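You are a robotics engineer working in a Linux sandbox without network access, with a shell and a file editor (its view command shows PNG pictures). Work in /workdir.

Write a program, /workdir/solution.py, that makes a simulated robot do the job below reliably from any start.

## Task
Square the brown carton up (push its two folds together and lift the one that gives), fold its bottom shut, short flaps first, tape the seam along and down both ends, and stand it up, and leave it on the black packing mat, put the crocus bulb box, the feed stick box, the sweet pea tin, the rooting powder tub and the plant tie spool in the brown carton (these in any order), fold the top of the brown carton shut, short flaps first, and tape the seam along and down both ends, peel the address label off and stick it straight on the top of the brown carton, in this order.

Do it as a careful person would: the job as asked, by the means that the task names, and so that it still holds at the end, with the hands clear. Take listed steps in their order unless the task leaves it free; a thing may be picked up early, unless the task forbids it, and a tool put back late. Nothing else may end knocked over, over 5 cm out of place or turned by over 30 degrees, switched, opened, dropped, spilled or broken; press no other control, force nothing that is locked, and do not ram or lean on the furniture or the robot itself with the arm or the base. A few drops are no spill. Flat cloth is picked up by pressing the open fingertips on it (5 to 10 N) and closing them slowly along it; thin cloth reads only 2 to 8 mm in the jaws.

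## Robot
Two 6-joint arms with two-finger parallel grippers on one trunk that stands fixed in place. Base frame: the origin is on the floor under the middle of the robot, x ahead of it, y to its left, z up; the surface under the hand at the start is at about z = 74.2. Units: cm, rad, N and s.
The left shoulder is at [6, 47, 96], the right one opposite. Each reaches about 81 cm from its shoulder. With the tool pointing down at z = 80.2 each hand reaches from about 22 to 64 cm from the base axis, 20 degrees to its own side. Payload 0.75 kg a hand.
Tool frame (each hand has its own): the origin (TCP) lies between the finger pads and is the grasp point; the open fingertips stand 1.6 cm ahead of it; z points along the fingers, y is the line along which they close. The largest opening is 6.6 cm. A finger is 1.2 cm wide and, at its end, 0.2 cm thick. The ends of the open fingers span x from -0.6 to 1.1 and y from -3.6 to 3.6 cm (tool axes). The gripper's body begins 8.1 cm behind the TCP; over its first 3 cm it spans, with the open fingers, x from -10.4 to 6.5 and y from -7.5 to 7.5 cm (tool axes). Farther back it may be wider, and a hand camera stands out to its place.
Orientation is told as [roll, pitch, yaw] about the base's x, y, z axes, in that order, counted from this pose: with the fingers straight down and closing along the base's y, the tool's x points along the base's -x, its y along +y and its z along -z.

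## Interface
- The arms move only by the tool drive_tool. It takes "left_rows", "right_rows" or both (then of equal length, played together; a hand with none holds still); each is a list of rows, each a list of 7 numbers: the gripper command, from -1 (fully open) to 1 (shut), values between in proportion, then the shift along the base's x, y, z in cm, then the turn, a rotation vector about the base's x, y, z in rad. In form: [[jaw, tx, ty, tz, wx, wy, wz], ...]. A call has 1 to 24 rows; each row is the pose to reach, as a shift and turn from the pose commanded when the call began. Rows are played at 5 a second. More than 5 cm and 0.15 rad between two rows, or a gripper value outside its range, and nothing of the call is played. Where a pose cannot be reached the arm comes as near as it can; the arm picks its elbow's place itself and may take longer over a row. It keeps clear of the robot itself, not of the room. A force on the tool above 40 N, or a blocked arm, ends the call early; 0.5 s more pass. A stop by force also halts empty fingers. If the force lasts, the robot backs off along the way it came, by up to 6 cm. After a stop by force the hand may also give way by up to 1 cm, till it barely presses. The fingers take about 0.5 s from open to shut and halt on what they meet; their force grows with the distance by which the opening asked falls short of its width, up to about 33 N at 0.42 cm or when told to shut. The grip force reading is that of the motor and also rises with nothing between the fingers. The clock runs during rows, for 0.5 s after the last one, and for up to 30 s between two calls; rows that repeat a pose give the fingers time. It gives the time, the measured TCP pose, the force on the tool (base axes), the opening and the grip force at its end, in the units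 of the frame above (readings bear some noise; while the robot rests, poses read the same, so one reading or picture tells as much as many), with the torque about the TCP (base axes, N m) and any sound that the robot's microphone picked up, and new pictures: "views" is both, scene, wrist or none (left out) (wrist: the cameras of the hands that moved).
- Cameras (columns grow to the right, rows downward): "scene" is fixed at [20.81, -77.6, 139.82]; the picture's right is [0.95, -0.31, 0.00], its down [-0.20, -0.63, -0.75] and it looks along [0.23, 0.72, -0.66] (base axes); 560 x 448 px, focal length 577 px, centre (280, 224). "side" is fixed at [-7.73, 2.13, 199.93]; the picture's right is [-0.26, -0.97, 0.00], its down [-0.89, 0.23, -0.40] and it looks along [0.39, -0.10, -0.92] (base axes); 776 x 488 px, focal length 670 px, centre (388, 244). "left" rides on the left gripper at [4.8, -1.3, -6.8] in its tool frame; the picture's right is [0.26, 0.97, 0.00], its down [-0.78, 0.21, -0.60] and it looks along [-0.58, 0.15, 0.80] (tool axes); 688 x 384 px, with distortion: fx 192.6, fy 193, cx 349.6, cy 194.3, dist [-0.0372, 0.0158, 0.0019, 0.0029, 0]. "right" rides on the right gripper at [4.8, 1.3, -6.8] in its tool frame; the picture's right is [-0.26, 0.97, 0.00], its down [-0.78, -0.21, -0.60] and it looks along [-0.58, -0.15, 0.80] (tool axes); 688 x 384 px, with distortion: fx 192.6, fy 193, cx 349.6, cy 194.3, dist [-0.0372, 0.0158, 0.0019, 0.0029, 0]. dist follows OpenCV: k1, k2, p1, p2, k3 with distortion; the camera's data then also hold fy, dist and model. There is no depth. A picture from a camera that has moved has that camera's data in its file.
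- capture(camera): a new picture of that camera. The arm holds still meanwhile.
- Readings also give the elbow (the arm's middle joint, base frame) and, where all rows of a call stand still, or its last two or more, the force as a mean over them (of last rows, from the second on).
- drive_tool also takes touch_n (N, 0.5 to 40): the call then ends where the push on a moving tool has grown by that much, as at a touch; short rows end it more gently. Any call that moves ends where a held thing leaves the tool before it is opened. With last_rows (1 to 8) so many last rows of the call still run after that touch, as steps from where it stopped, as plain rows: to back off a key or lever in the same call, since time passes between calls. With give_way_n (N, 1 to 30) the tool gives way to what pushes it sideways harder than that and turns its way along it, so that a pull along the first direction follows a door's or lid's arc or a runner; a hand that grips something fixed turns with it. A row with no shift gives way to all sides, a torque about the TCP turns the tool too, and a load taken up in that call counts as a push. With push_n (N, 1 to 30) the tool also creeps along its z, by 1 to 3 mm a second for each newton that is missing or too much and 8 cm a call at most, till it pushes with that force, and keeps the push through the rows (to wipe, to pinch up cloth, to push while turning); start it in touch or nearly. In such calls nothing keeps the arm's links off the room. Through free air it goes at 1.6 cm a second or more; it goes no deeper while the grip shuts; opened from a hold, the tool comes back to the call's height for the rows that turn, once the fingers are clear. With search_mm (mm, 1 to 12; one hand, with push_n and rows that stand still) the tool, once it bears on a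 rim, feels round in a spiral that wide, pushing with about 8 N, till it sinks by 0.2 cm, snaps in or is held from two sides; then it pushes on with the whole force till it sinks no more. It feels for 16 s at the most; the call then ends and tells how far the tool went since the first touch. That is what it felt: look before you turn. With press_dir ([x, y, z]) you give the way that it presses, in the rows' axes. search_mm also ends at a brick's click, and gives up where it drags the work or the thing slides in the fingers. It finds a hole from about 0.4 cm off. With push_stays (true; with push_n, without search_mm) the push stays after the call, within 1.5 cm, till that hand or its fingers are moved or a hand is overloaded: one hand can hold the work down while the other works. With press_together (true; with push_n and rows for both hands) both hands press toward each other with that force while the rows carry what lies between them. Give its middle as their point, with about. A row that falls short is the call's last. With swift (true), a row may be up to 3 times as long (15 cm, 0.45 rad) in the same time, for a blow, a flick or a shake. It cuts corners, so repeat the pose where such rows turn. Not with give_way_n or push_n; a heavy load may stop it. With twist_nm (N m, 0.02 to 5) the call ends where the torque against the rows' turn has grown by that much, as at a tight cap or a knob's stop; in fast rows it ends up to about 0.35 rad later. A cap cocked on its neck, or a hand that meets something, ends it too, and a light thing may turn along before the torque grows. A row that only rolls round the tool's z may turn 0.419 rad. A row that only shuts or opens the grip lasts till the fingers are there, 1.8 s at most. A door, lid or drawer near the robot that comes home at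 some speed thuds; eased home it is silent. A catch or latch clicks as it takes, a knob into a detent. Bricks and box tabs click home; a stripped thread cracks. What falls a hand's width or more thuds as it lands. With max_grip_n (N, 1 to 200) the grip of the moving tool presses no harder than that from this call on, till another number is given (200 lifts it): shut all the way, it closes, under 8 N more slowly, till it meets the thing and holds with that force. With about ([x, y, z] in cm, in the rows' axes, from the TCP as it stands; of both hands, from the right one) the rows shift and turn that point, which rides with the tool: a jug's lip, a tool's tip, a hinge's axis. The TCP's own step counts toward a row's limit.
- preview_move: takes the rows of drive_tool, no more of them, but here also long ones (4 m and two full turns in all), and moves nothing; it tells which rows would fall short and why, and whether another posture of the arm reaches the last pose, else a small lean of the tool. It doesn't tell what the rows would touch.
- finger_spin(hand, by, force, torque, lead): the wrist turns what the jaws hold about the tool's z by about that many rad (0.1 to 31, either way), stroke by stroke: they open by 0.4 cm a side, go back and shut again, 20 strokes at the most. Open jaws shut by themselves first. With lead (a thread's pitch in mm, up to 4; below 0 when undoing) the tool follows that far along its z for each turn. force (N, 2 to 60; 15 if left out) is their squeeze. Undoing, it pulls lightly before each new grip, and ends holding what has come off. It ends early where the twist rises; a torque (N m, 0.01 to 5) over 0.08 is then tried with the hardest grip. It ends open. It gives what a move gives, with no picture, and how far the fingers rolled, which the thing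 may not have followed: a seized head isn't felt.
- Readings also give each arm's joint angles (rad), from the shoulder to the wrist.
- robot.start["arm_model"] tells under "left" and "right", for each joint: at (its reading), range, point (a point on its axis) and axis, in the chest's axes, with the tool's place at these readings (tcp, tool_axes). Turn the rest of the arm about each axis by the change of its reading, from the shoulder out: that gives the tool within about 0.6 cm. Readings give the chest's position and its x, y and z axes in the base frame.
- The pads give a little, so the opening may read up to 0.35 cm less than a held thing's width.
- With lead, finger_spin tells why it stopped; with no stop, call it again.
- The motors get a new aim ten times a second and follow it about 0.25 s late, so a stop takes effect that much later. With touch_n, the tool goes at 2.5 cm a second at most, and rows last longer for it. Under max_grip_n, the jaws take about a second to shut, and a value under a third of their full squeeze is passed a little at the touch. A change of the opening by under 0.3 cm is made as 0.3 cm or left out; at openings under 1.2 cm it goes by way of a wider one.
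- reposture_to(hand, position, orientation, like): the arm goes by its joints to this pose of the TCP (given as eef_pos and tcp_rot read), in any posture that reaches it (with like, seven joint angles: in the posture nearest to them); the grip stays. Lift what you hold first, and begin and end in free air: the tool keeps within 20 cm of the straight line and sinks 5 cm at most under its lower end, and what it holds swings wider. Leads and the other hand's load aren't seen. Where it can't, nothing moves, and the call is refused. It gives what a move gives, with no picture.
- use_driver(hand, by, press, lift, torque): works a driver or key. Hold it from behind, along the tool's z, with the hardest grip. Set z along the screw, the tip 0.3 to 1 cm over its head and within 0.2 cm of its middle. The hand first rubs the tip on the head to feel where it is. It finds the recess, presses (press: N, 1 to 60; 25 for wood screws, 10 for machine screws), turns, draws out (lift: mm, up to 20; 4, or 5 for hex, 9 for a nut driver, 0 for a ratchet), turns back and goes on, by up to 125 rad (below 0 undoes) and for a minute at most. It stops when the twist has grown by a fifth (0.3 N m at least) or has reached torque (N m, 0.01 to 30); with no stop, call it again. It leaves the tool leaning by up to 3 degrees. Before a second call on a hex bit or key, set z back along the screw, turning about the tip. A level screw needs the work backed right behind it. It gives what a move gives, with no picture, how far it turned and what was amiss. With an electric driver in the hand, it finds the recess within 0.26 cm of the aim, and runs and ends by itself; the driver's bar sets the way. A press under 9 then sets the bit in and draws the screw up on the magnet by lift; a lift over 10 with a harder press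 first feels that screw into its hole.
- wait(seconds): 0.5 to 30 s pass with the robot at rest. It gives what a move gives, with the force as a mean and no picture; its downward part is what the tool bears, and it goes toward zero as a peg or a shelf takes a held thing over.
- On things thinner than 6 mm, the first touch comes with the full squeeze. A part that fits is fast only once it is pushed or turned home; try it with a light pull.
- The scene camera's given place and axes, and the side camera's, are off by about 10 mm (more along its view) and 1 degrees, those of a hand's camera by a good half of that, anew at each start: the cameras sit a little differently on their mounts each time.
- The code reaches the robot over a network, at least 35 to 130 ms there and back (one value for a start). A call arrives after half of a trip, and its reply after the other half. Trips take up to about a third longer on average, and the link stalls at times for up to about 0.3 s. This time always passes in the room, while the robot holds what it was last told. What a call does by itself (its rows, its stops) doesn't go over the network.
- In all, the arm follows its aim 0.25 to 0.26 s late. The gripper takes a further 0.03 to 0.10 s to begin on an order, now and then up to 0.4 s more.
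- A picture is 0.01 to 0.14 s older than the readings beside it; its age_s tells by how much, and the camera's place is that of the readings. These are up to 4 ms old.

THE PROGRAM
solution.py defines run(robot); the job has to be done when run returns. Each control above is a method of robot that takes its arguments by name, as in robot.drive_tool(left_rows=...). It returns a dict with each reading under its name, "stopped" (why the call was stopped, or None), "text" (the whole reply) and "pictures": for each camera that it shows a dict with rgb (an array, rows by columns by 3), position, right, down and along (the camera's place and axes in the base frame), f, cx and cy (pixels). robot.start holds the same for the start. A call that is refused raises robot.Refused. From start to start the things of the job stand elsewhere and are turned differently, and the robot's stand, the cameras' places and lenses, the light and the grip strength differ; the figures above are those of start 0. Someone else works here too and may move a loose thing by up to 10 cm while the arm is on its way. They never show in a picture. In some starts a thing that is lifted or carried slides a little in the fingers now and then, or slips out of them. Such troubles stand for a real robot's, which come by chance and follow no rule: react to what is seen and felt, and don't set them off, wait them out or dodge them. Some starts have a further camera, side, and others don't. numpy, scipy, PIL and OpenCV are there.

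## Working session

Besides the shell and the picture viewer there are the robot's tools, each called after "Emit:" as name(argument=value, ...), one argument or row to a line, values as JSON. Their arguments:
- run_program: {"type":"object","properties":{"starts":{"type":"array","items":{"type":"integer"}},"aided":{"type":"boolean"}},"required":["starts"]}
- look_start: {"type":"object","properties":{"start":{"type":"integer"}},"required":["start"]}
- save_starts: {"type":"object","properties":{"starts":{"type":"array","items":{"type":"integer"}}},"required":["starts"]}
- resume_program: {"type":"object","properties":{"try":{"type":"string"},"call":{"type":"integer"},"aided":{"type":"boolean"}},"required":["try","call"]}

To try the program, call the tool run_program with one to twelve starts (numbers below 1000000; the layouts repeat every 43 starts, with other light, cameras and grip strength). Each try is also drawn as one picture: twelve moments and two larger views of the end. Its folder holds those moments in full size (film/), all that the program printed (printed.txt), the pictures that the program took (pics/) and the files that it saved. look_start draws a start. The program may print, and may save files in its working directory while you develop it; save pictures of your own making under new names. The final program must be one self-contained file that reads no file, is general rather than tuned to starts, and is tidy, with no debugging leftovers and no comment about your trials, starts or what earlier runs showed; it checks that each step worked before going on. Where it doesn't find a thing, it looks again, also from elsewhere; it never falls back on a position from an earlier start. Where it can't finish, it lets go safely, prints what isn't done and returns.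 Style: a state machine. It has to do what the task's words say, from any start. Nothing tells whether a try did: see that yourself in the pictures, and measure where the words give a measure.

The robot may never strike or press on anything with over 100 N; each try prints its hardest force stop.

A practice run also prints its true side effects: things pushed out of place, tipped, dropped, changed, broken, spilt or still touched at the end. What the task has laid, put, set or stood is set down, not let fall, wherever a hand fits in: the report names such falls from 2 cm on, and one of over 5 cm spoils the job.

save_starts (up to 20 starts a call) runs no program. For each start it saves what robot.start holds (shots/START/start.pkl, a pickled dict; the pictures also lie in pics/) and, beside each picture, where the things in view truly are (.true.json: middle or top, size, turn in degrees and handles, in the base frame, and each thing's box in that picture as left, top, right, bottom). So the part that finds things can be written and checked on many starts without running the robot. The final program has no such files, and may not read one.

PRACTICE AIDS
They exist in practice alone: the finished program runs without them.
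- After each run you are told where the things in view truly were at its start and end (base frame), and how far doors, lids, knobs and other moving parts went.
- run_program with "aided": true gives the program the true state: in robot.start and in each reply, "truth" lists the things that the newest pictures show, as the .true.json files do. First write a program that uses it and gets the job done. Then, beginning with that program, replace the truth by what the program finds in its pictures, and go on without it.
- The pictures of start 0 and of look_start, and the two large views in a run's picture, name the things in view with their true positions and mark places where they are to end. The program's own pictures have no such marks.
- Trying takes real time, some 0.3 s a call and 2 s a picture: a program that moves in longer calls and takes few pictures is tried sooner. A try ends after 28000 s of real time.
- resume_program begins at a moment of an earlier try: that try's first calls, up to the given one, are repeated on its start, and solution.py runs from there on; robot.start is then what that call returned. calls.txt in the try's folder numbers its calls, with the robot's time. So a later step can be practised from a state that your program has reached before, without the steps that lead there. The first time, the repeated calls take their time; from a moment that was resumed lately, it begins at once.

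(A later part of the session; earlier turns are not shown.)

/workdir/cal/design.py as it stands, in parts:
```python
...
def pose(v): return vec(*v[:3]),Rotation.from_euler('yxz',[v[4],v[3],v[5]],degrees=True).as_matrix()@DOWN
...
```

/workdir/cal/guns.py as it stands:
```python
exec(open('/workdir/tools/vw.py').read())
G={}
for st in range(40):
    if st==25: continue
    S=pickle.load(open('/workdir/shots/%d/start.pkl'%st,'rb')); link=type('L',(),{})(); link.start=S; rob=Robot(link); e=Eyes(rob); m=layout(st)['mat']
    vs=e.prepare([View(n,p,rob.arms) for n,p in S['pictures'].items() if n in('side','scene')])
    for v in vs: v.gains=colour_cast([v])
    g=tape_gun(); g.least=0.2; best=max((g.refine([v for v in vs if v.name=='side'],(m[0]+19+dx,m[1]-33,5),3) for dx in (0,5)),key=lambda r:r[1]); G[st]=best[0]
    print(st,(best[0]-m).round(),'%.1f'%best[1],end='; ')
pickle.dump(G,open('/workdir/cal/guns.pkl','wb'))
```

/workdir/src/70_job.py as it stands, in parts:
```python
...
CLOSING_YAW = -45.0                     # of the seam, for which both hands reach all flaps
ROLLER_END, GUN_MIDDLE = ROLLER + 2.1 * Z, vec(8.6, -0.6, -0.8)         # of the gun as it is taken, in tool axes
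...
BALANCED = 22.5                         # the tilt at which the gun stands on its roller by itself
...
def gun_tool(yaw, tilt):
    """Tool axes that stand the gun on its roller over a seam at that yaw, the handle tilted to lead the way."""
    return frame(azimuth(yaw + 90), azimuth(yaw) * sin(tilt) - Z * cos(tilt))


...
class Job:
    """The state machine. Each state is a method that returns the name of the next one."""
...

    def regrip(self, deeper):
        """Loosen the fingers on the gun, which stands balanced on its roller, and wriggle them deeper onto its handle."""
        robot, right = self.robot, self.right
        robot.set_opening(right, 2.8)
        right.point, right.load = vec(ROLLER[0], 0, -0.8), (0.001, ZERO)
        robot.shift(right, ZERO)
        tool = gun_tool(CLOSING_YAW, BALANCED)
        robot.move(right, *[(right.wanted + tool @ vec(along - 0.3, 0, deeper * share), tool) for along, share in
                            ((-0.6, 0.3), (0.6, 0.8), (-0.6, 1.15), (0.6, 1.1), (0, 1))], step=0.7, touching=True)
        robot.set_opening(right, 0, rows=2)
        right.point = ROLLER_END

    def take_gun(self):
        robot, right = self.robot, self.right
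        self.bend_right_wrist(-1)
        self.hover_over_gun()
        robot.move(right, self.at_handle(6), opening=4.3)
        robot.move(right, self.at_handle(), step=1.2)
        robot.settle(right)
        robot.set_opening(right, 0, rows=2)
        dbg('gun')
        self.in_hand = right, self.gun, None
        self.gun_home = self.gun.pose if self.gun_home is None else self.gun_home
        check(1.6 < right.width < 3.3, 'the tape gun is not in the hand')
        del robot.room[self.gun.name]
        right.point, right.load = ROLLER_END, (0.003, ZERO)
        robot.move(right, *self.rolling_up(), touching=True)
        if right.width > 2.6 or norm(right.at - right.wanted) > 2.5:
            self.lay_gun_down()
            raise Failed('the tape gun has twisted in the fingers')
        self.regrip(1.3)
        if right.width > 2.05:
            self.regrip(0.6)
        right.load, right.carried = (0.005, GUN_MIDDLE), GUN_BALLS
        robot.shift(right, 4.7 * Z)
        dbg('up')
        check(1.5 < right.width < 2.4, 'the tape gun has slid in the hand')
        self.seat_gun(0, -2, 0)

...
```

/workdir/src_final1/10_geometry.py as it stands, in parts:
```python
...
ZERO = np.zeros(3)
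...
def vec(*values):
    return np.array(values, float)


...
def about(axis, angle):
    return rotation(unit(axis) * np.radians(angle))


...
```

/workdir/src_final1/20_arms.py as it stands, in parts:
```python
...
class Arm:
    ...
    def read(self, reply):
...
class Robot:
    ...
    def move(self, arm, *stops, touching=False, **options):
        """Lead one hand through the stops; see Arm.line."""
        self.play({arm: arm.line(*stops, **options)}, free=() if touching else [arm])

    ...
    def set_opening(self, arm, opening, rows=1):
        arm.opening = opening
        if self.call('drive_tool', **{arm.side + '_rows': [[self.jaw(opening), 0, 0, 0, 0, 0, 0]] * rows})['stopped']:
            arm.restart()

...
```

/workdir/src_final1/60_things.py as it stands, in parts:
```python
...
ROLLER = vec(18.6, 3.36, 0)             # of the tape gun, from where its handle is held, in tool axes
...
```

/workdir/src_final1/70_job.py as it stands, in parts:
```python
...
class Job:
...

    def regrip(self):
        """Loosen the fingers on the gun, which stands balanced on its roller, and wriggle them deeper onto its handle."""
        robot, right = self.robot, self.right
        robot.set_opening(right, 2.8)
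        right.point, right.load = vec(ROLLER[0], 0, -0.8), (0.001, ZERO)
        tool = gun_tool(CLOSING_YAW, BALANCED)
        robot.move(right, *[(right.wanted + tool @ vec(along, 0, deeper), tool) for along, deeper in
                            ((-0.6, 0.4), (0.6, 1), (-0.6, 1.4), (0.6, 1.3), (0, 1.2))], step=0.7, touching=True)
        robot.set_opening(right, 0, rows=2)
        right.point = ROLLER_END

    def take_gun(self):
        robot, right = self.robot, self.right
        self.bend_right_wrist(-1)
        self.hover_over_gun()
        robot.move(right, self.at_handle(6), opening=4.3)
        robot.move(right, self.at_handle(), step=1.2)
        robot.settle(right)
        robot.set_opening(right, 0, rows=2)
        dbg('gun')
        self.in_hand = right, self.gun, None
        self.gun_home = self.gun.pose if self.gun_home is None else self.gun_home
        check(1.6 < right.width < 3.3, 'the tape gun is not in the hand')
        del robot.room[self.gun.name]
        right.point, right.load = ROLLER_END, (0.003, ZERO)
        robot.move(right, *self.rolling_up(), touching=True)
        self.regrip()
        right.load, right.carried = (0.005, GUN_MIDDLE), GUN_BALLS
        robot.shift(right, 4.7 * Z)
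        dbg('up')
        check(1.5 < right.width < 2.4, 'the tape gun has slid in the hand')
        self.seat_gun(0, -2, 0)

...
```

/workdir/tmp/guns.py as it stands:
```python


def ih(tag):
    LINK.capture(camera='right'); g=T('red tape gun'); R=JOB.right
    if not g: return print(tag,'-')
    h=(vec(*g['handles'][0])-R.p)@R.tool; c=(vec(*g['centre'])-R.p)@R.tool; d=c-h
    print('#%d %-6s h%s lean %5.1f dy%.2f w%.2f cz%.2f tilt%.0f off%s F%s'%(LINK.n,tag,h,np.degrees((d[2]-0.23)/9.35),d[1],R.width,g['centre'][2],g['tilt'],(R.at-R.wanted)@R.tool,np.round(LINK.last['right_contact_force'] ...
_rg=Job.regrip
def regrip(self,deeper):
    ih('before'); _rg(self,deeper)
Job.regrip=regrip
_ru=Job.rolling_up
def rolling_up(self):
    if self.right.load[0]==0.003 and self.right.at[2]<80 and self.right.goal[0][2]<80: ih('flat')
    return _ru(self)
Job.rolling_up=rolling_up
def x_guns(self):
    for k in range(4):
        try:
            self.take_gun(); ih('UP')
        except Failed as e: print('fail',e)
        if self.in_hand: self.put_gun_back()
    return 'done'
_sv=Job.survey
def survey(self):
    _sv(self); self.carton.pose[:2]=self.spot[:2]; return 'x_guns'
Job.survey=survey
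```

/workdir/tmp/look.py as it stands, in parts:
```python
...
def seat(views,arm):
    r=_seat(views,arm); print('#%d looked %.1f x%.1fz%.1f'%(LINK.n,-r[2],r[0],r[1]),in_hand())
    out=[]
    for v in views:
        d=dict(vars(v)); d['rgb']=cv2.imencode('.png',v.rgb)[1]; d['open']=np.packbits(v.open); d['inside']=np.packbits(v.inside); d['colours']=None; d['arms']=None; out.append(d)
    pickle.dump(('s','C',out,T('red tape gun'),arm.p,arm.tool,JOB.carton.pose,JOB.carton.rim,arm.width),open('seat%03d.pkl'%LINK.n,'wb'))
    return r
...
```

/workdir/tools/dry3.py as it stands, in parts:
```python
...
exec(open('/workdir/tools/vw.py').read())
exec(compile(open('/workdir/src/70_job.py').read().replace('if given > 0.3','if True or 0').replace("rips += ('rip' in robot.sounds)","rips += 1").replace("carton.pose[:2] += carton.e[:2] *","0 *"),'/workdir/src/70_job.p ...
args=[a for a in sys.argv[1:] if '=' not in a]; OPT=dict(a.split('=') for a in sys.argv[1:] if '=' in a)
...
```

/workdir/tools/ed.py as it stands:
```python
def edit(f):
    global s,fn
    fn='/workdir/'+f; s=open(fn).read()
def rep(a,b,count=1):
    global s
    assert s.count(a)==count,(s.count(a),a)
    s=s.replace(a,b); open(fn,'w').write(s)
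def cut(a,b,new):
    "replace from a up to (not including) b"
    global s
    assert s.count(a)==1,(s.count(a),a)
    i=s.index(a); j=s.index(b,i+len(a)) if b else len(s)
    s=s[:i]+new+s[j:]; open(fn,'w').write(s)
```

Emit:
run_program(
  starts=[41,137,139,136,61],
  aided=true,
)

```text
start 41: the program ran to its end; ended at 211 s after 129 calls; force stops 0; side effects: none; picture: runs/206_start41/film.png
truly, at the start (base frame, cm): brown carton middle [39.9, -6.7, 74.4], turned -110.0 degrees; black packing mat top [38.5, -12.0, 74.2], turned 90.0 degrees; crocus bulb box middle [31.4, 28.7, 76.0], turned -75.0 degrees; brown carton inside top [35.7, -5.2, 82.0], turned -110.0 degrees; feed stick box middle [39.8, 18.3, 75.2], turned -87.0 degrees; sweet pea tin middle [52.8, 22.1, 75.1], turned 161.0 degrees; rooting powder tub middle [29.7, 18.3, 76.0], turned -88.0 degrees; plant tie spool middle [56.1, 12.3, 76.0], turned -142.0 degrees; address label middle [57.7, -25.3, 81.5], turned -82.0 degrees; brown carton back wall middle [34.7, -20.8, 75.3], turned to 178.0 degrees (shut 90.0, open 0.0); brown carton back top flap middle [43.0, -23.9, 75.3], turned to 0.0 degrees (shut 90.0, open 0.0); brown carton back bottom flap middle [26.3, -17.7, 75.3], turned to 0.0 degrees (shut 90.0, open 0.0); brown carton front top flap middle [48.2, -9.8, 74.4], turned to 0.0 degrees (shut 90.0, open 0.0); brown carton left wall middle [41.1, -3.4, 75.0], turned to 2.0 degrees (shut 90.0, open 0.0); brown carton left top flap middle [49.1, -6.4, 75.0], turned to 0.0 degrees (shut 90.0, open 0.0); brown carton front bottom flap middle [31.5, -3.7, 74.4], turned to 0.0 degrees (shut 90.0, open 0.0)
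truly, at the end (base frame, cm): black packing mat top [38.5, -12.0, 74.2], turned 90.0 degrees; crocus bulb box middle [31.4, 28.7, 76.0], turned -75.0 degrees; brown carton inside top [35.7, -5.2, 82.0], turned -110.0 degrees; feed stick box middle [39.8, 18.3, 75.2], turned -87.0 degrees; sweet pea tin middle [52.8, 22.1, 75.1], turned 161.0 degrees; rooting powder tub middle [29.7, 18.3, 76.0], turned -88.0 degrees; plant tie spool middle [56.1, 12.3, 76.0], turned -142.0 degrees; address label middle [57.7, -25.3, 81.5], turned -82.0 degrees; red tape gun middle [41.8, -43.1, 76.9], turned 0.0 degrees; brown carton right top flap middle [41.4, -27.0, 74.6], turned to -0.0 degrees (shut 90.0, open 0.0); brown carton back top flap middle [43.0, -23.9, 75.3], turned to 0.0 degrees (shut 90.0, open 0.0); brown carton right wall middle [33.4, -24.1, 74.6], turned to 2.0 degrees (shut 90.0, open 0.0); hanging planter middle [57.0, 36.0, 121.1], turned 90.0 degrees; brown carton back wall middle [34.7, -20.8, 75.3], turned to 178.0 degrees (shut 90.0, open 0.0); label feeder middle [60.3, -24.9, 77.7], turned -82.0 degrees; brown carton right bottom flap middle [25.5, -21.1, 74.6], turned to -0.0 degrees (shut 90.0, open 0.0)
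truly, parts that move: brown carton back wall turns from 90 (shut) to 0 (open) degrees: 178 at the start, 178 to 178 on the way, 178 at the end; brown carton back top flap turns from 90 (shut) to 0 (open) degrees: 0 at the start, 0 to 0 on the way, 0 at the end; brown carton back bottom flap turns from 90 (shut) to 0 (open) degrees: 0 at the start, 0 to 0 on the way, 0 at the end; brown carton front top flap turns from 90 (shut) to 0 (open) degrees: 0 at the start, 0 to 0 on the way, 0 at the end; brown carton left wall turns from 90 (shut) to 0 (open) degrees: 2 at the start, 2 to 2 on the way, 2 at the end; brown carton left top flap turns from 90 (shut) to 0 (open) degrees: 0 at the start, 0 to 0 on the way, 0 at the end; brown carton front bottom flap turns from 90 (shut) to 0 (open) degrees: 0 at the start, 0 to 0 on the way, 0 at the end; brown carton left bottom flap turns from 90 (shut) to 0 (open) degrees: 0 at the start, 0 to 0 on the way, 0 at the end
18:38:00 fail the tape gun has slid in the hand
 end #129 t211 real 250

start 137: the program ran to its end; ended at 218 s after 134 calls; force stops 0; side effects: none; picture: runs/206_start137/film.png
truly, at the start (base frame, cm): brown carton middle [43.5, 0.5, 74.4], turned -90.0 degrees; black packing mat top [43.5, -7.0, 74.2], turned 90.0 degrees; crocus bulb box middle [33.1, 24.5, 76.0], turned 45.0 degrees; brown carton inside top [39.0, 0.5, 82.0], turned -90.0 degrees; feed stick box middle [45.0, 22.5, 75.2], turned -87.0 degrees; sweet pea tin middle [62.1, 8.4, 75.1], turned -88.0 degrees; rooting powder tub middle [61.2, 18.4, 76.0], turned -54.0 degrees; plant tie spool middle [61.0, 26.7, 76.0], turned -120.0 degrees; address label middle [66.5, -17.0, 81.5], turned -90.0 degrees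; hanging planter middle [62.0, 41.0, 121.1], turned 90.0 degrees; brown carton back bottom flap middle [34.6, -14.5, 75.3], turned to 0.0 degrees (shut 90.0, open 0.0); brown carton front bottom flap middle [34.6, 0.5, 74.4], turned to 0.0 degrees (shut 90.0, open 0.0); brown carton left bottom flap middle [35.0, 4.0, 75.0], turned to 0.0 degrees (shut 90.0, open 0.0); brown carton back wall middle [43.5, -14.5, 75.3], turned to 178.0 degrees (shut 90.0, open 0.0); brown carton left wall middle [43.5, 4.0, 75.0], turned to 2.0 degrees (shut 90.0, open 0.0); brown carton back top flap middle [52.4, -14.5, 75.3], turned to 0.0 degrees (shut 90.0, open 0.0)
truly, at the end (base frame, cm): black packing mat top [43.5, -7.0, 74.2], turned 90.0 degrees; crocus bulb box middle [33.1, 24.5, 76.0], turned 45.0 degrees; brown carton inside top [39.0, 0.5, 82.0], turned -90.0 degrees; feed stick box middle [45.0, 22.5, 75.2], turned -87.0 degrees; sweet pea tin middle [62.1, 8.4, 75.1], turned -88.0 degrees; rooting powder tub middle [61.2, 18.4, 76.0], turned -54.0 degrees; plant tie spool middle [61.0, 26.7, 76.0], turned -120.0 degrees; address label middle [66.5, -17.0, 81.5], turned -90.0 degrees; red tape gun middle [48.0, -36.4, 76.9], turned 4.0 degrees; brown carton right wall middle [43.5, -18.0, 74.6], turned to 2.0 degrees (shut 90.0, open 0.0); brown carton right top flap middle [52.0, -18.0, 74.6], turned to -0.0 degrees (shut 90.0, open 0.0); brown carton back wall middle [43.5, -14.5, 75.3], turned to 178.0 degrees (shut 90.0, open 0.0); brown carton right bottom flap middle [35.0, -18.0, 74.6], turned to -0.0 degrees (shut 90.0, open 0.0); brown carton back top flap middle [52.4, -14.5, 75.3], turned to 0.0 degrees (shut 90.0, open 0.0); brown carton back bottom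 flap middle [34.6, -14.5, 75.3], turned to 0.0 degrees (shut 90.0, open 0.0); label feeder middle [69.1, -17.0, 77.7], turned -90.0 degrees
truly, parts that move: brown carton back bottom flap turns from 90 (shut) to 0 (open) degrees: 0 at the start, 0 to 0 on the way, 0 at the end; brown carton front bottom flap turns from 90 (shut) to 0 (open) degrees: 0 at the start, 0 to 0 on the way, 0 at the end; brown carton left bottom flap turns from 90 (shut) to 0 (open) degrees: 0 at the start, 0 to 0 on the way, 0 at the end; brown carton back wall turns from 90 (shut) to 0 (open) degrees: 178 at the start, 178 to 178 on the way, 178 at the end; brown carton left wall turns from 90 (shut) to 0 (open) degrees: 2 at the start, 2 to 2 on the way, 2 at the end; brown carton back top flap turns from 90 (shut) to 0 (open) degrees: 0 at the start, 0 to 0 on the way, 0 at the end; brown carton left top flap turns from 90 (shut) to 0 (open) degrees: 0 at the start, 0 to 0 on the way, 0 at the end; brown carton right bottom flap turns from 90 (shut) to 0 (open) degrees: -0 at the start, -0 to -0 on the way, -0 at the end
18:37:58 fail the tape gun has slid in the hand
 end #134 t218 real 265

start 139: the program ran to its end; ended at 224 s after 137 calls; force stops 0; side effects: none; picture: runs/206_start139/film.png
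truly, at the start (base frame, cm): brown carton middle [38.5, -9.5, 74.4], turned -90.0 degrees; black packing mat top [38.5, -17.0, 74.2], turned 90.0 degrees; crocus bulb box middle [31.0, 12.0, 76.0], turned -87.0 degrees; brown carton inside top [34.0, -9.5, 82.0], turned -90.0 degrees; feed stick box middle [40.1, 20.9, 75.2], turned 173.0 degrees; sweet pea tin middle [49.3, 7.8, 75.2], turned 139.0 degrees; rooting powder tub middle [39.4, 11.2, 76.0], turned -33.0 degrees; plant tie spool middle [58.2, 9.9, 76.0], turned 96.0 degrees; address label middle [61.5, -27.0, 81.5], turned -90.0 degrees; brown carton front bottom flap middle [29.6, -9.5, 74.4], turned to 0.0 degrees (shut 90.0, open 0.0); brown carton left bottom flap middle [30.0, -6.0, 75.0], turned to 0.0 degrees (shut 90.0, open 0.0); brown carton left wall middle [38.5, -6.0, 75.0], turned to 2.0 degrees (shut 90.0, open 0.0); brown carton back bottom flap middle [29.6, -24.5, 75.3], turned to 0.0 degrees (shut 90.0, open 0.0); brown carton back wall middle [38.5, -24.5, 75.3], turned to 178.0 degrees (shut 90.0, open 0.0); brown carton left top flap middle [47.0, -6.0, 75.0], turned to 0.0 degrees (shut 90.0, open 0.0); brown carton front top flap middle [47.4, -9.5, 74.4], turned to 0.0 degrees (shut 90.0, open 0.0)
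truly, at the end (base frame, cm): black packing mat top [38.5, -17.0, 74.2], turned 90.0 degrees; crocus bulb box middle [31.0, 12.0, 76.0], turned -87.0 degrees; brown carton inside top [34.0, -9.5, 82.0], turned -90.0 degrees; feed stick box middle [40.1, 20.9, 75.2], turned 173.0 degrees; sweet pea tin middle [49.3, 7.8, 75.2], turned 139.0 degrees; rooting powder tub middle [39.4, 11.2, 76.0], turned -33.0 degrees; plant tie spool middle [58.2, 9.9, 76.0], turned 96.0 degrees; address label middle [61.5, -27.0, 81.5], turned -90.0 degrees; red tape gun middle [43.2, -46.1, 76.9], turned 4.0 degrees; brown carton right wall middle [38.5, -28.0, 74.6], turned to 2.0 degrees (shut 90.0, open 0.0); brown carton right top flap middle [47.0, -28.0, 74.6], turned to -0.0 degrees (shut 90.0, open 0.0); brown carton back wall middle [38.5, -24.5, 75.3], turned to 178.0 degrees (shut 90.0, open 0.0); brown carton right bottom flap middle [30.0, -28.0, 74.6], turned to -0.0 degrees (shut 90.0, open 0.0); brown carton back top flap middle [47.4, -24.5, 75.3], turned to 0.0 degrees (shut 90.0, open 0.0); hanging planter middle [57.0, 31.0, 121.1], turned 90.0 degrees; brown carton back bottom flap middle [29.6, -24.5, 75.3], turned to 0.0 degrees (shut 90.0, open 0.0)
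truly, parts that move: brown carton front bottom flap turns from 90 (shut) to 0 (open) degrees: 0 at the start, 0 to 0 on the way, 0 at the end; brown carton left bottom flap turns from 90 (shut) to 0 (open) degrees: 0 at the start, 0 to 0 on the way, 0 at the end; brown carton left wall turns from 90 (shut) to 0 (open) degrees: 2 at the start, 2 to 2 on the way, 2 at the end; brown carton back bottom flap turns from 90 (shut) to 0 (open) degrees: 0 at the start, 0 to 0 on the way, 0 at the end; brown carton back wall turns from 90 (shut) to 0 (open) degrees: 178 at the start, 178 to 178 on the way, 178 at the end; brown carton left top flap turns from 90 (shut) to 0 (open) degrees: 0 at the start, 0 to 0 on the way, 0 at the end; brown carton front top flap turns from 90 (shut) to 0 (open) degrees: 0 at the start, 0 to 0 on the way, 0 at the end; brown carton back top flap turns from 90 (shut) to 0 (open) degrees: 0 at the start, 0 to 0 on the way, 0 at the end
18:38:00 end #137 t224 real 259

start 136: the program ran to its end; ended at 220 s after 127 calls; force stops 0; side effects: none; picture: runs/206_start136/film.png
truly, at the start (base frame, cm): brown carton middle [45.1, -8.2, 74.4], turned -96.0 degrees; black packing mat top [43.5, -17.0, 74.2], turned 90.0 degrees; crocus bulb box middle [34.0, 21.4, 76.0], turned -70.0 degrees; brown carton inside top [40.7, -7.8, 82.0], turned -96.0 degrees; feed stick box middle [44.7, 14.8, 75.2], turned 83.0 degrees; sweet pea tin middle [31.9, 10.6, 75.1], turned 169.0 degrees; rooting powder tub middle [60.3, 17.2, 76.0], turned -147.0 degrees; plant tie spool middle [60.0, -9.9, 76.1], turned -87.0 degrees; address label middle [66.2, -27.8, 81.5], turned -89.0 degrees; cream windowsill pot middle [46.0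, -84.0, 79.0], turned -75.0 degrees; brown carton left bottom flap middle [37.0, -3.9, 75.0], turned to 0.0 degrees (shut 90.0, open 0.0); brown carton front bottom flap middle [36.3, -7.3, 74.4], turned to 0.0 degrees (shut 90.0, open 0.0); brown carton left wall middle [45.4, -4.7, 75.0], turned to 2.0 degrees (shut 90.0, open 0.0); brown carton left top flap middle [53.9, -5.5, 75.0], turned to 0.0 degrees (shut 90.0, open 0.0); slate windowsill pot middle [45.5, -98.0, 79.0], turned -75.0 degrees; hanging planter middle [62.0, 31.0, 121.1], turned 90.0 degrees
truly, at the end (base frame, cm): black packing mat top [43.5, -17.0, 74.2], turned 90.0 degrees; crocus bulb box middle [34.0, 21.4, 76.0], turned -70.0 degrees; brown carton inside top [40.7, -7.8, 82.0], turned -96.0 degrees; feed stick box middle [44.7, 14.8, 75.2], turned 83.0 degrees; sweet pea tin middle [31.9, 10.6, 75.1], turned 169.0 degrees; rooting powder tub middle [60.3, 17.2, 76.0], turned -147.0 degrees; plant tie spool middle [60.0, -9.9, 76.1], turned -87.0 degrees; address label middle [66.2, -27.8, 81.5], turned -89.0 degrees; red tape gun middle [44.9, -48.8, 76.9], turned -5.0 degrees; brown carton right wall middle [43.3, -26.6, 74.6], turned to 2.0 degrees (shut 90.0, open 0.0); brown carton right top flap middle [51.7, -27.4, 74.6], turned to -0.0 degrees (shut 90.0, open 0.0); brown carton right bottom flap middle [34.8, -25.8, 74.6], turned to -0.0 degrees (shut 90.0, open 0.0); brown carton back wall middle [43.6, -23.1, 75.3], turned to 178.0 degrees (shut 90.0, open 0.0); brown carton back top flap middle [52.5, -24.0, 75.3], turned to 0.0 degrees (shut 90.0, open 0.0); brown carton back bottom flap middle [34.8, -22.2, 75.3], turned to 0.0 degrees (shut 90.0, open 0.0); hanging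 planter middle [62.0, 31.0, 121.1], turned 90.0 degrees
truly, parts that move: brown carton left bottom flap turns from 90 (shut) to 0 (open) degrees: 0 at the start, 0 to 0 on the way, 0 at the end; brown carton front bottom flap turns from 90 (shut) to 0 (open) degrees: 0 at the start, 0 to 0 on the way, 0 at the end; brown carton left wall turns from 90 (shut) to 0 (open) degrees: 2 at the start, 2 to 2 on the way, 2 at the end; brown carton left top flap turns from 90 (shut) to 0 (open) degrees: 0 at the start, 0 to 0 on the way, 0 at the end; brown carton back bottom flap turns from 90 (shut) to 0 (open) degrees: 0 at the start, 0 to 0 on the way, 0 at the end; brown carton right bottom flap turns from 90 (shut) to 0 (open) degrees: -0 at the start, -0 to -0 on the way, -0 at the end; brown carton back wall turns from 90 (shut) to 0 (open) degrees: 178 at the start, 178 to 178 on the way, 178 at the end; brown carton right wall turns from 90 (shut) to 0 (open) degrees: 2 at the start, 2 to 2 on the way, 2 at the end
18:38:17 end #127 t220 real 249

start 61: the program ran to its end; ended at 243 s after 149 calls; force stops 0; side effects: none; picture: runs/206_start61/film.png
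truly, at the start (base frame, cm): brown carton middle [37.6, -15.1, 74.4], turned -87.0 degrees; black packing mat top [43.5, -17.0, 74.2], turned 90.0 degrees; crocus bulb box middle [37.7, 21.1, 76.0], turned -90.0 degrees; brown carton inside top [33.1, -15.3, 82.0], turned -87.0 degrees; feed stick box middle [53.8, 15.9, 75.2], turned -87.0 degrees; sweet pea tin middle [33.1, 8.0, 75.2], turned 76.0 degrees; rooting powder tub middle [62.7, 11.5, 76.0], turned -163.0 degrees; plant tie spool middle [60.3, -6.4, 76.1], turned 158.0 degrees; address label middle [69.7, -31.1, 81.5], turned -91.0 degrees; brown carton back wall middle [38.4, -30.1, 75.3], turned to 178.0 degrees (shut 90.0, open 0.0); brown carton back bottom flap middle [29.5, -30.5, 75.3], turned to 0.0 degrees (shut 90.0, open 0.0); brown carton front bottom flap middle [28.7, -15.6, 74.4], turned to 0.0 degrees (shut 90.0, open 0.0); brown carton left wall middle [37.4, -11.6, 75.0], turned to 2.0 degrees (shut 90.0, open 0.0); brown carton left bottom flap middle [28.9, -12.1, 75.0], turned to 0.0 degrees (shut 90.0, open 0.0); brown carton back top flap middle [47.3, -29.6, 75.3], turned to 0.0 degrees (shut 90.0, open 0.0); brown carton front top flap middle [46.4, -14.6, 74.4], turned to 0.0 degrees (shut 90.0, open 0.0)
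truly, at the end (base frame, cm): brown carton middle [37.5, -15.1, 74.8], turned -87.0 degrees; black packing mat top [43.5, -17.0, 74.2], turned 90.0 degrees; crocus bulb box middle [37.7, 21.1, 76.0], turned -90.0 degrees; brown carton inside top [33.1, -15.6, 82.4], turned -87.0 degrees; feed stick box middle [53.8, 15.9, 75.2], turned -87.0 degrees; sweet pea tin middle [33.1, 8.0, 75.2], turned 76.0 degrees; rooting powder tub middle [62.7, 11.5, 76.0], turned -163.0 degrees; plant tie spool middle [60.3, -6.4, 76.1], turned 158.0 degrees; address label middle [69.7, -31.1, 81.5], turned -91.0 degrees; red tape gun middle [47.5, -47.0, 77.0], turned 13.0 degrees; brown carton right wall middle [38.6, -33.6, 74.4], turned to 2.0 degrees (shut 90.0, open 0.0); brown carton back top flap middle [47.2, -29.5, 75.1], turned to 0.4 degrees (shut 90.0, open 0.0); brown carton back wall middle [38.4, -30.1, 75.2], turned to 178.0 degrees (shut 90.0, open 0.0); brown carton right bottom flap middle [30.1, -34.0, 74.4], turned to 0.1 degrees (shut 90.0, open 0.0); brown carton back bottom flap middle [29.5, -30.6, 75.1], turned to 0.1 degrees (shut 90.0, open 0.0); hanging planter middle [62.0, 31.0, 121.1], turned 90.0 degrees
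truly, parts that move: brown carton back wall turns from 90 (shut) to 0 (open) degrees: 178 at the start, 178 to 178 on the way, 178 at the end; brown carton back bottom flap turns from 90 (shut) to 0 (open) degrees: 0 at the start, 0 to 0.1 on the way, 0.1 at the end; brown carton front bottom flap turns from 90 (shut) to 0 (open) degrees: 0 at the start, 0 to 0 on the way, -0 at the end; brown carton left wall turns from 90 (shut) to 0 (open) degrees: 2 at the start, 2 to 2 on the way, 2 at the end; brown carton left bottom flap turns from 90 (shut) to 0 (open) degrees: 0 at the start, 0 to 0 on the way, 0 at the end; brown carton back top flap turns from 90 (shut) to 0 (open) degrees: 0 at the start, 0 to 0.7 on the way, 0.4 at the end; brown carton front top flap turns from 90 (shut) to 0 (open) degrees: 0 at the start, 0 to 0 on the way, -0 at the end; brown carton left top flap turns from 90 (shut) to 0 (open) degrees: 0 at the start, 0 to 0 on the way, 0 at the end
18:38:00 fail an arm was stopped (stopped in row 5 (right hand): the held thing left the tool; the commanded pose is now the measured one)
 end #149 t243 real 286
```

```bash
cd /workdir; for s in 41 137 139 136 61; do echo == $s; grep -E "flat|before|UP|fail|STOP|MOVED" runs/206_start$s/log.txt | cut -c1-160; done
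```

```text
== 41
#35 flat   h[-4.5 -0.2 -0.9] lean  -0.6 dy-1.67 w2.05 cz77.10 tilt4 off[-0.   0.1  0.1] F[ 0. -0.  7.]
#38 before h[-4.3 -0.  -1.1] lean  -1.5 dy-1.73 w2.05 cz90.20 tilt89 off[-0.3 -0.7  0.3] F[ 1. -0.  5.]
#44 UP     h[-4.4  0.1 -1.6] lean  -4.1 dy-2.03 w1.90 cz94.20 tilt84 off[ 0.6  0.5 -0.1] F[  0.  -1. -10.]
#60 flat   h[-4.6 -0.2 -0.8] lean  -0.8 dy-1.80 w2.07 cz77.10 tilt3 off[-0.1  0.1  0.1] F[-6. -1.  4.]
#63 before h[-4.3 -0.1 -1.1] lean  -1.3 dy-1.75 w2.07 cz90.20 tilt89 off[-0.3 -0.7  0.1] F[ 1. -0.  3.]
fail the tape gun has slid in the hand
#85 flat   h[-4.6 -0.1 -0.9] lean  -0.7 dy-1.88 w2.08 cz77.20 tilt4 off[ 0.4 -0.1 -0.1] F[-6. -1.  6.]
#88 before h[-4.3  0.  -1.1] lean  -0.7 dy-1.85 w2.08 cz90.20 tilt90 off[-0.3 -0.6  0. ] F[ 1. -1.  2.]
#94 UP     h[-4.2  0.2 -1.7] lean  -3.4 dy-1.82 w1.85 cz93.80 tilt89 off[0.7 0.2 0.1] F[-0.  1. -9.]
#111 flat   h[-4.6 -0.1 -0.9] lean   0.1 dy-1.82 w2.09 cz77.10 tilt4 off[ 0.6 -0.1 -0.1] F[-6. -0.  2.]
#114 before h[-4.4  0.  -1.1] lean  -0.6 dy-1.82 w2.08 cz90.20 tilt89 off[-0.2 -0.6  0.1] F[ 2. -1.  3.]
#120 UP     h[-4.4 -0.  -1.6] lean  -4.6 dy-1.87 w1.89 cz94.20 tilt84 off[ 0.5  0.3 -0.1] F[-0.  1. -9.]
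== 137
#37 flat   h[-4.5 -0.2 -0.8] lean  -0.5 dy-1.90 w2.18 cz77.30 tilt6 off[ 0.1 -0.  -0.4] F[ 4. -2.  1.]
#40 before h[-4.5 -0.  -0.6] lean  -0.5 dy-1.80 w2.18 cz90.20 tilt90 off[-0.2 -0.3  0.1] F[ 3. -1.  2.]
fail the tape gun has slid in the hand
#64 flat   h[-4.5 -0.3 -0.8] lean  -0.3 dy-1.97 w2.18 cz77.20 tilt5 off[ 0.2 -0.1 -0.1] F[-3. -1.  3.]
#67 before h[-4.6 -0.  -0.6] lean  -1.2 dy-1.81 w2.18 cz90.20 tilt90 off[-0.2 -0.3  0. ] F[ 2. -0.  1.]
#73 UP     h[-4.2  0.1 -2.3] lean  -1.3 dy-1.70 w1.73 cz93.60 tilt89 off[ 0.7  0.6 -0.3] F[ -0.   1. -10.]
#90 flat   h[-4.5 -0.2 -0.8] lean   0.4 dy-2.11 w2.14 cz77.10 tilt4 off[ 0.3  0.3 -0.3] F[-1.  0.  2.]
#93 before h[-4.5  0.1 -0.8] lean   0.9 dy-1.99 w2.14 cz90.20 tilt90 off[-0.1 -0.3 -0. ] F[ 2. -0.  2.]
#99 UP     h[-4.2  0.1 -1.3] lean  -2.5 dy-1.76 w1.89 cz93.60 tilt90 off[ 0.9  0.4 -0.2] F[-1.  1. -9.]
#116 flat   h[-4.5 -0.3 -0.7] lean  -0.7 dy-1.92 w2.14 cz77.10 tilt4 off[-0.1  0.1  0. ] F[ 2. -1.  0.]
#119 before h[-4.4 -0.  -0.8] lean   0.2 dy-1.90 w2.11 cz90.20 tilt90 off[-0.2 -0.3 -0. ] F[ 2. -1.  2.]
#125 UP     h[-4.3  0.  -1.6] lean   0.1 dy-1.73 w1.86 cz93.60 tilt90 off[ 1.   0.3 -0.2] F[-1.  0. -9.]
== 139
#37 flat   h[-4.9 -0.3 -0.9] lean  -0.2 dy-1.63 w2.68 cz77.20 tilt5 off[ 0.5  0.1 -0.3] F[-4. -1.  4.]
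#40 before h[-4.7 -0.2 -1.1] lean  -0.1 dy-1.66 w2.20 cz90.20 tilt93 off[-0.1 -0.3  0.1] F[0. 0. 3.]
#45 before h[-4.9  0.2 -1. ] lean  -2.9 dy-2.19 w2.26 cz90.20 tilt89 off[ 0.3  0.5 -0.2] F[ 3. -0.  1.]
#51 UP     h[-4.3 -0.2 -1.7] lean  -3.0 dy-1.56 w1.90 cz94.50 tilt91 off[0.3 0.  0.2] F[-0.  1. -9.]
#67 flat   h[-4.5 -0.1 -0.9] lean  -0.8 dy-1.56 w2.11 cz77.10 tilt4 off[ 0.  -0.1  0.1] F[ 5. -1.  0.]
#70 before h[-4.3 -0.3 -1.1] lean  -1.5 dy-1.64 w2.11 cz90.20 tilt89 off[-0.3 -0.4  0.1] F[ 1. -0.  3.]
#76 UP     h[-4.2 -0.3 -2.1] lean  -1.6 dy-1.56 w1.84 cz93.80 tilt88 off[ 0.7  0.4 -0.1] F[ 0.  0. -9.]
#93 flat   h[-4.4 -0.1 -0.9] lean  -1.1 dy-1.49 w2.07 cz77.10 tilt3 off[-0.3 -0.2  0.2] F[ 5. -3. -0.]
#96 before h[-4.1 -0.3 -1.2] lean  -2.1 dy-1.64 w2.09 cz90.20 tilt89 off[-0.4 -0.7  0.3] F[ 2. -1.  6.]
#102 UP     h[-4.4 -0.3 -1.7] lean  -5.1 dy-1.73 w1.86 cz94.10 tilt83 off[ 0.7  0.3 -0.2] F[-1.  1. -9.]
#119 flat   h[-4.4 -0.  -0.9] lean  -1.1 dy-1.58 w2.07 cz77.10 tilt3 off[-0.3 -0.   0.2] F[ 2.  1. -1.]
#122 before h[-4.3 -0.3 -1.1] lean  -2.5 dy-1.68 w2.09 cz90.20 tilt88 off[-0.4 -0.6  0.2] F[1. 0. 4.]
#128 UP     h[-4.  -0.3 -3. ] lean   1.7 dy-1.59 w1.73 cz93.80 tilt91 off[ 0.5  0.5 -0.3] F[ 1.  0. -9.]
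== 136
#35 flat   h[-4.3 -0.6 -0.8] lean  -0.5 dy-1.67 w2.11 cz77.10 tilt3 off[-0.  -0.1 -0. ] F[-1. -1.  5.]
#38 before h[-4.4  0.1 -0.6] lean  -0.5 dy-1.61 w2.07 cz90.20 tilt89 off[-0.3 -0.4  0.1] F[0. 0. 2.]
#44 UP     h[-4.3  0.2 -2.1] lean  -1.5 dy-1.63 w1.76 cz93.80 tilt89 off[ 0.6  0.4 -0. ] F[ 0.  0. -9.]
#61 flat   h[-4.3 -0.5 -0.7] lean  -0.9 dy-1.76 w2.11 cz77.10 tilt3 off[-0.1 -0.   0.1] F[ 1. -0.  5.]
#64 before h[-4.5  0.1 -0.6] lean  -0.9 dy-1.66 w2.11 cz90.20 tilt89 off[-0.3 -0.5  0.1] F[ 1. -0.  3.]
#70 UP     h[-4.3  0.3 -2.2] lean  -1.0 dy-1.74 w1.72 cz93.90 tilt89 off[ 0.6  0.3 -0.1] F[-1.  1. -9.]
#85 flat   h[-4.4 -0.6 -0.7] lean  -1.4 dy-1.71 w2.07 cz77.20 tilt4 off[-0.  -0.2  0.1] F[-1. -1.  5.]
#88 before h[-4.6  0.1 -0.5] lean  -1.5 dy-1.68 w2.07 cz90.20 tilt89 off[-0.2 -0.5 -0. ] F[ 1. -1.  3.]
#94 UP     h[-4.3  0.2 -2.4] lean  -2.0 dy-1.76 w1.68 cz94.00 tilt88 off[0.4 0.6 0. ] F[ 0.  1. -9.]
#109 flat   h[-4.2 -0.5 -0.8] lean  -0.6 dy-1.72 w2.07 cz77.10 tilt4 off[-0.  -0.1  0. ] F[-0. -1.  5.]
#112 before h[-4.4  0.1 -0.6] lean  -0.9 dy-1.65 w2.07 cz90.20 tilt89 off[-0.3 -0.5  0.1] F[ 2. -0.  2.]
#118 UP     h[-4.1  0.2 -2.6] lean   4.5 dy-1.71 w1.76 cz93.80 tilt94 off[ 0.5  0.4 -0. ] F[-1.  1. -8.]
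== 61
#37 flat   h[-4.2 -0.1 -0.9] lean  -0.5 dy-1.65 w2.04 cz77.10 tilt3 off[ 0.   0.6 -0.2] F[-5.  2.  8.]
#40 before h[-4.2 -0.1 -1.1] lean  -1.1 dy-1.73 w2.04 cz90.20 tilt89 off[-0.4 -0.9  0.2] F[ 1. -0.  5.]
#45 before h[-3.3 -0.7  1.1] lean -27.1 dy-0.21 w2.58 cz88.50 tilt59 off[ 0.7  1.1 -0.4] F[ 2. -0. -0.]
#51 UP     h[-0.7 -0.   2.1] lean -22.7 dy-1.72 w2.16 cz92.10 tilt70 off[0.1 0.  0.3] F[-0.  2. -8.]
#70 flat   h[-4.1 -0.1 -0.9] lean  -0.2 dy-1.63 w2.04 cz77.10 tilt3 off[ 0.1  0.3 -0.2] F[ 0.  0. 11.]
#73 before h[-4.  -0.2 -1. ] lean  -1.6 dy-1.67 w2.04 cz90.20 tilt89 off[-0.5 -1.   0.2] F[ 3. -1.  5.]
#78 before h[-4.   0.8 -1.1] lean  -6.6 dy-3.21 w2.19 cz89.90 tilt85 off[ 0.4  0.1 -0.2] F[ 3.  0. -1.]
#84 UP     h[-3.2 -0.  -0.7] lean -12.9 dy-1.77 w1.92 cz93.30 tilt78 off[0.5 0.7 0.1] F[ -1.   1. -10.]
#101 flat   h[-4.2 -0.1 -0.9] lean  -0.1 dy-1.80 w2.07 cz77.10 tilt3 off[ 0.3  0.4 -0.3] F[-6.  2.  7.]
#104 before h[-4.2 -0.  -1. ] lean  -1.0 dy-1.82 w2.07 cz90.20 tilt89 off[-0.4 -0.7  0.1] F[0. 0. 5.]
#110 UP     h[-3.9 -0.2 -1.4] lean  -9.2 dy-1.65 w1.80 cz93.60 tilt80 off[ 0.7  0.4 -0. ] F[ 1. -0. -9.]
#127 flat   h[-4.1 -0.2 -0.9] lean   0.0 dy-1.60 w2.04 cz77.10 tilt4 off[ 0.2  0.4 -0.3] F[-4. -1. 10.]
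#130 before h[-3.9 -0.1 -1.1] lean  -0.9 dy-1.75 w2.04 cz90.20 tilt89 off[-0.5 -0.9  0.2] F[ 2. -0.  5.]
#135 before h[-4.2  0.5 -0.3] lean -10.7 dy-2.68 w2.16 cz90.00 tilt80 off[ 0.3  0.2 -0.1] F[ 3. -1. -1.]
  #138 STOP stopped in row 5 (right hand): the held thing left the tool; the commanded pose is now the measured one
fail an arm was stopped (stopped in row 5 (right hand): the held thing left the tool; the commanded pose is now the measured one)
```

```bash
cd /workdir; cat > tmp/e.py <<'EOF'
exec(open('tools/ed.py').read()); edit('src/70_job.py')
cut('''    def regrip(self, deeper):''','''    def take_gun(self):''','''    def regrip(self):
        """Loosen the fingers on the gun, which stands balanced on its roller, and wriggle them deeper onto its handle."""
        robot, right = self.robot, self.right
        robot.set_opening(right, 2.8)
        right.point, right.load = vec(ROLLER[0], 0, -0.8), (0.001, ZERO)
        tool = gun_tool(CLOSING_YAW, BALANCED)
        low = np.maximum(0, (right.at - right.wanted) @ tool + 0.2) * [1, 0, 1]
        robot.move(right, *[(right.wanted + tool @ (vec(along, 0, deeper) - low * [1, 0, 0]), tool) for along, deeper in
                            ((-0.6, 0.4), (0.6, 1), (-0.6, 1.4), (0.6, 1.3), (0, 1.2))], step=0.7, touching=True)
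        robot.set_opening(right, 0, rows=2)
        right.point = ROLLER_END

''')
rep('''        low = np.maximum(0, (right.at - right.wanted) @ tool + 0.2) * [1, 0, 1]
        robot.move(right, *[(right.wanted + tool @ (vec(along, 0, deeper) - low * [1, 0, 0]), tool) for along, deeper in
''','''        low = max(0, (right.at - right.wanted) @ tool[:, 0] + 0.2)
        robot.move(right, *[(right.wanted + tool @ vec(along - low, 0, deeper), tool) for along, deeper in
''')
rep('''        self.regrip(1.3)
        if right.width > 2.05:
            self.regrip(0.6)
''','''        self.regrip()
''')
EOF
python3 tmp/e.py; sed -i 's/def regrip(self,deeper)/def regrip(self)/; s/_rg(self,deeper)/_rg(self)/' tmp/guns.py; sed -n 742,782p src/70_job.py; sed -n 1,92p src/60_things.py
```

```text
    def regrip(self):
        """Loosen the fingers on the gun, which stands balanced on its roller, and wriggle them deeper onto its handle."""
        robot, right = self.robot, self.right
        robot.set_opening(right, 2.8)
        right.point, right.load = vec(ROLLER[0], 0, -0.8), (0.001, ZERO)
        tool = gun_tool(CLOSING_YAW, BALANCED)
        low = max(0, (right.at - right.wanted) @ tool[:, 0] + 0.2)
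        robot.move(right, *[(right.wanted + tool @ vec(along - low, 0, deeper), tool) for along, deeper in
                            ((-0.6, 0.4), (0.6, 1), (-0.6, 1.4), (0.6, 1.3), (0, 1.2))], step=0.7, touching=True)
        robot.set_opening(right, 0, rows=2)
        right.point = ROLLER_END

    def take_gun(self):
        robot, right = self.robot, self.right
        self.bend_right_wrist(-1)
        self.hover_over_gun()
        robot.move(right, self.at_handle(6), opening=4.3)
        robot.move(right, self.at_handle(), step=1.2)
        robot.settle(right)
        robot.set_opening(right, 0, rows=2)
        dbg('gun')
        self.in_hand = right, self.gun, None
        self.gun_home = self.gun.pose if self.gun_home is None else self.gun_home
        check(1.6 < right.width < 3.3, 'the tape gun is not in the hand')
        del robot.room[self.gun.name]
        right.point, right.load = ROLLER_END, (0.003, ZERO)
        robot.move(right, *self.rolling_up(), touching=True)
        if right.width > 2.6 or norm(right.at - right.wanted) > 2.5:
            self.lay_gun_down()
            raise Failed('the tape gun has twisted in the fingers')
        self.regrip()
        right.load, right.carried = (0.005, GUN_MIDDLE), GUN_BALLS
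        robot.shift(right, 4.7 * Z)
        dbg('up')
        check(1.5 < right.width < 2.4, 'the tape gun has slid in the hand')
        self.seat_gun(0, -2, 0)

    def seat_gun(self, along, ahead, swivel):
        """Allow for how the gun sits in the fingers."""
        self.seat = about(Y, swivel)
        self.right.point = vec(along, 0, ahead) + self.seat @ ROLLER
# ---------------------------------------------------------------------------- the things

CARD = dict(card=1, tape=1, yellow=0)
ROLLER = vec(18.6, 3.36, 0)             # of the tape gun, from where its handle is held, in tool axes


class Thing:
    """A thing made of parts (palette, faces in its own axes), and the pose (x, y, yaw) it was last seen at."""

    slack = (8,)                        # degrees of doubt in its angles for each cm in its place

    def __init__(self, name, size, parts, period=180.0, middle=(0, 0), least=0.4):
        self.name, self.size, self.period, self.middle, self.least = name, vec(*size), period, vec(*middle, 0), least
        self.palettes, self.faces = zip(*parts)
        self.pose, self.base, self.least_area = None, TABLE_Z, 0.4 * size[0] * size[1]
        if not period:
            self.slack = (0,)

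    @property
    def axes(self):
        return about(Z, self.pose[2])

    @property
    def place(self):
        return vec(*self.pose[:3], self.base)

    @property
    def flat(self):
        return self.size[2] < 2

    @property
    def centre(self):
        return vec(*self.pose[:2], self.base + self.size[2] / 2) + self.axes @ self.middle

    def shapes(self, poses):
        return [posed(faces + self.base * Z, poses) for faces in self.faces]

    def solid(self):
        return Solid(self.centre, self.size, self.axes, round=not self.period)

    def refine(self, views, guess, spread, judge=min, **options):
        """The pose near the guess that fits best, and how well: above 1 if it is the thing.

        `judge` picks the part that counts; on the carton that is the last, which has the thing's own colour.
        """
        pose, contrasts, areas = fit(views, self.palettes, self.shapes, guess, spread * vec(1, 1, *self.slack), **options)
        marks = contrasts / self.least
        return pose, min(marks[-1] if self.base > MAT_Z else judge(marks), areas.max() / self.least_area)

    def track(self, views, guess=None, spread=1.0, **options):
        """Look for the thing near a guess, by default where it was; True if it is seen there."""
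        pose, quality = self.refine(views, self.pose if guess is None else guess, spread, **options)
        if quality > 1:
            self.take(pose)
        return quality > 1

    def take(self, pose):
        self.pose = pose

    def find(self, views, box, taken=()):
        """Look for the thing anywhere in the box (x0, x1, y0, y1), except on the taken solids."""
        if self.faces[0] is None:
            guesses = [self.pose + np.pad(way, (0, len(self.pose) - 2)) for way in product((-7, 0, 7), repeat=2)]
            best = max((self.refine(views, guess, 2, rounds=8) for guess in guesses), key=lambda result: result[1])
            return self.track(views, best[0])
        heights = [self.base + faces[..., 2].max() for faces in self.faces]
        best = (None, 0.0)
        for place in likely_places(views, self.palettes, heights, min(self.size[:2]), box, taken, 3):
            for yaw in np.arange(0, self.period or 1, 60):
                trial = self.refine(views, (*(place - about(Z, yaw)[:2] @ self.middle), yaw), 2, rounds=8)
                best = max(best, trial, key=lambda result: result[1])
            if best[1] > 1.3:
                break
        return best[1] > 0.5 and self.track(views, (*best[0][:2], wrap(best[0][2], self.period or 1)), 0.6)


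def printed_box(name, colour, size):
    faces = block((-size[0] / 2, size[0] / 2), (-size[1] / 2, size[1] / 2), (0, size[2]))
    return Thing(name, size, [({colour: 1, 'pale': 1, 'dark': 0}, faces), ({colour: 1}, faces)], least=0.18)


def goods():
    """What goes into the carton, in the order of packing."""
    return [printed_box('feed stick box', 'yellow', (10, 4.5, 2.4)),
            printed_box('crocus bulb box', 'purple', (9, 5.5, 4)),
            printed_box('sweet pea tin', 'blue', (7.5, 5, 2.2)),
            Thing('rooting powder tub', (4.4, 4.4, 4), [(dict(red=1), drum(2.2, (3.2, 4)))], period=0),
            Thing('plant tie spool', (4.5, 4.5, 4), [(dict(card=1), drum(2.25, (3.7, 4))),
                                                     (dict(twine=1), drum(2.0, (0.3, 3.7)))], period=0, least=(0.25, 0.08))]


class TapeGun(Thing):
```

```bash
cd /workdir; cat > tmp/inj.py <<'EOF'


_te=Job.tape_end
def tape_end(self,end,first,last):
    if end<0:
        err=6 if self.mat.pose[0]>41 else -6
        p=self.right.point-self.seat@ROLLER; self.seat=about(Y,err)@self.seat; self.right.point=p+self.seat@ROLLER
    return _te(self,end,first,last)
Job.tape_end=tape_end
EOF
./mk -r 204 seal STOP=turn_over tmp/inj.py tmp/look.py; cat tmp/look.py
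```

```text
204_start137 147; 204_start139 147; def x_ends(self,name):
    robot,c=self.robot,self.carton; ims=[]
    for arm,s in ((self.right,1),(self.left,-1))[bool(self.in_hand):]:
        t=c.at(11.3*s,0,-3); goals=[]
        for dip,turn,roll,d in product((30,45,20,55),(0,30,-30),(-X,-Z,Y,-Y,X),(20,25)):
            sight=-(s*azimuth(c.pose[2]+turn)*cos(dip)+Z*sin(dip))
            g=Goal(t-d*sight,frame(sight,roll)@about(Y,15),point=self.eyes.mounts[arm.side][0])
            if robot.clearance(arm,g)>2.5: goals.append(g); break
        if not goals: print('no view',s); ims.append(np.zeros((300,300,3),np.uint8)); continue
        try: robot.travel({arm:goals[0]})
        except Failed as e: print('no view',e); ims.append(np.zeros((300,300,3),np.uint8)); continue
        v=self.eyes.look(arm.side)[0]
        u,w=v.pixels(t[None])[0].astype(int); im=cv2.copyMakeBorder(v.rgb[:,:,::-1].copy(),200,200,200,200,0)
        ims.append(cv2.resize(im[w+115:w+285,u+115:u+285],(300,300),interpolation=cv2.INTER_CUBIC))
    cv2.imwrite(name,np.hstack(ims))
_ct=Job.check_tape
def check_tape(self):
    nxt=_ct(self); x_ends(self,'ends_%s.png'%{'turn_over':'bottom','slide_over':'top','seal':'short%d'%LINK.n}[nxt]); return nxt
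Job.check_tape=check_tape
def x_seal(self):
    self.attempt=0
    try: self.seal()
    except Failed as e:
        print('FAILED',e)
        for arm in self.right,self.left: self.draw_back(arm)
    else: self.robot.move(self.left, (None, None, ZERO), (self.left.wanted + 6 * self.carton.n + 5 * Z,))
    if self.in_hand: self.robot.travel({self.right:Goal(*self.on_seam(22,8,-10)[:2],0,ROLLER)})
    LINK.capture(camera='scene'); x_ends(self,'ends.png')
    return 'done'
def in_hand():
    LINK.capture(camera='right'); g=T('red tape gun'); R=JOB.right
    if not g: return '-'
    h=(vec(*g['handles'][0])-R.p)@R.tool; c=(vec(*g['centre'])-R.p)@R.tool; d=c-h
    return 'h%s c%s lean %.1f w%.2f'%(h,c,np.degrees((d[2]-0.23)/9.35),R.width)
_tg=Job.take_gun
def take_gun(self):
    _tg(self); print('#%d inhand'%LINK.n,in_hand(),'roll',self.handle_roll())
Job.take_gun=take_gun
_os=Job.tape_end
def tape_end(self,end,heights,tilt):
    if end<0: print('#%d inhand'%LINK.n,in_hand())
    _os(self,end,heights,tilt)
Job.tape_end=tape_end
_seat=TapeGun.seat
def seat(views,arm):
    r=_seat(views,arm); print('#%d looked %.1f x%.1fz%.1f'%(LINK.n,-r[2],r[0],r[1]),in_hand())
    out=[]
    for v in views:
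        d=dict(vars(v)); d['rgb']=cv2.imencode('.png',v.rgb)[1]; d['open']=np.packbits(v.open); d['inside']=np.packbits(v.inside); d['colours']=None; d['arms']=None; out.append(d)
    pickle.dump(('s','C',out,T('red tape gun'),arm.p,arm.tool,JOB.carton.pose,JOB.carton.rim,arm.width),open('seat%03d.pkl'%LINK.n,'wb'))
    return r
TapeGun.seat=staticmethod(seat)
```

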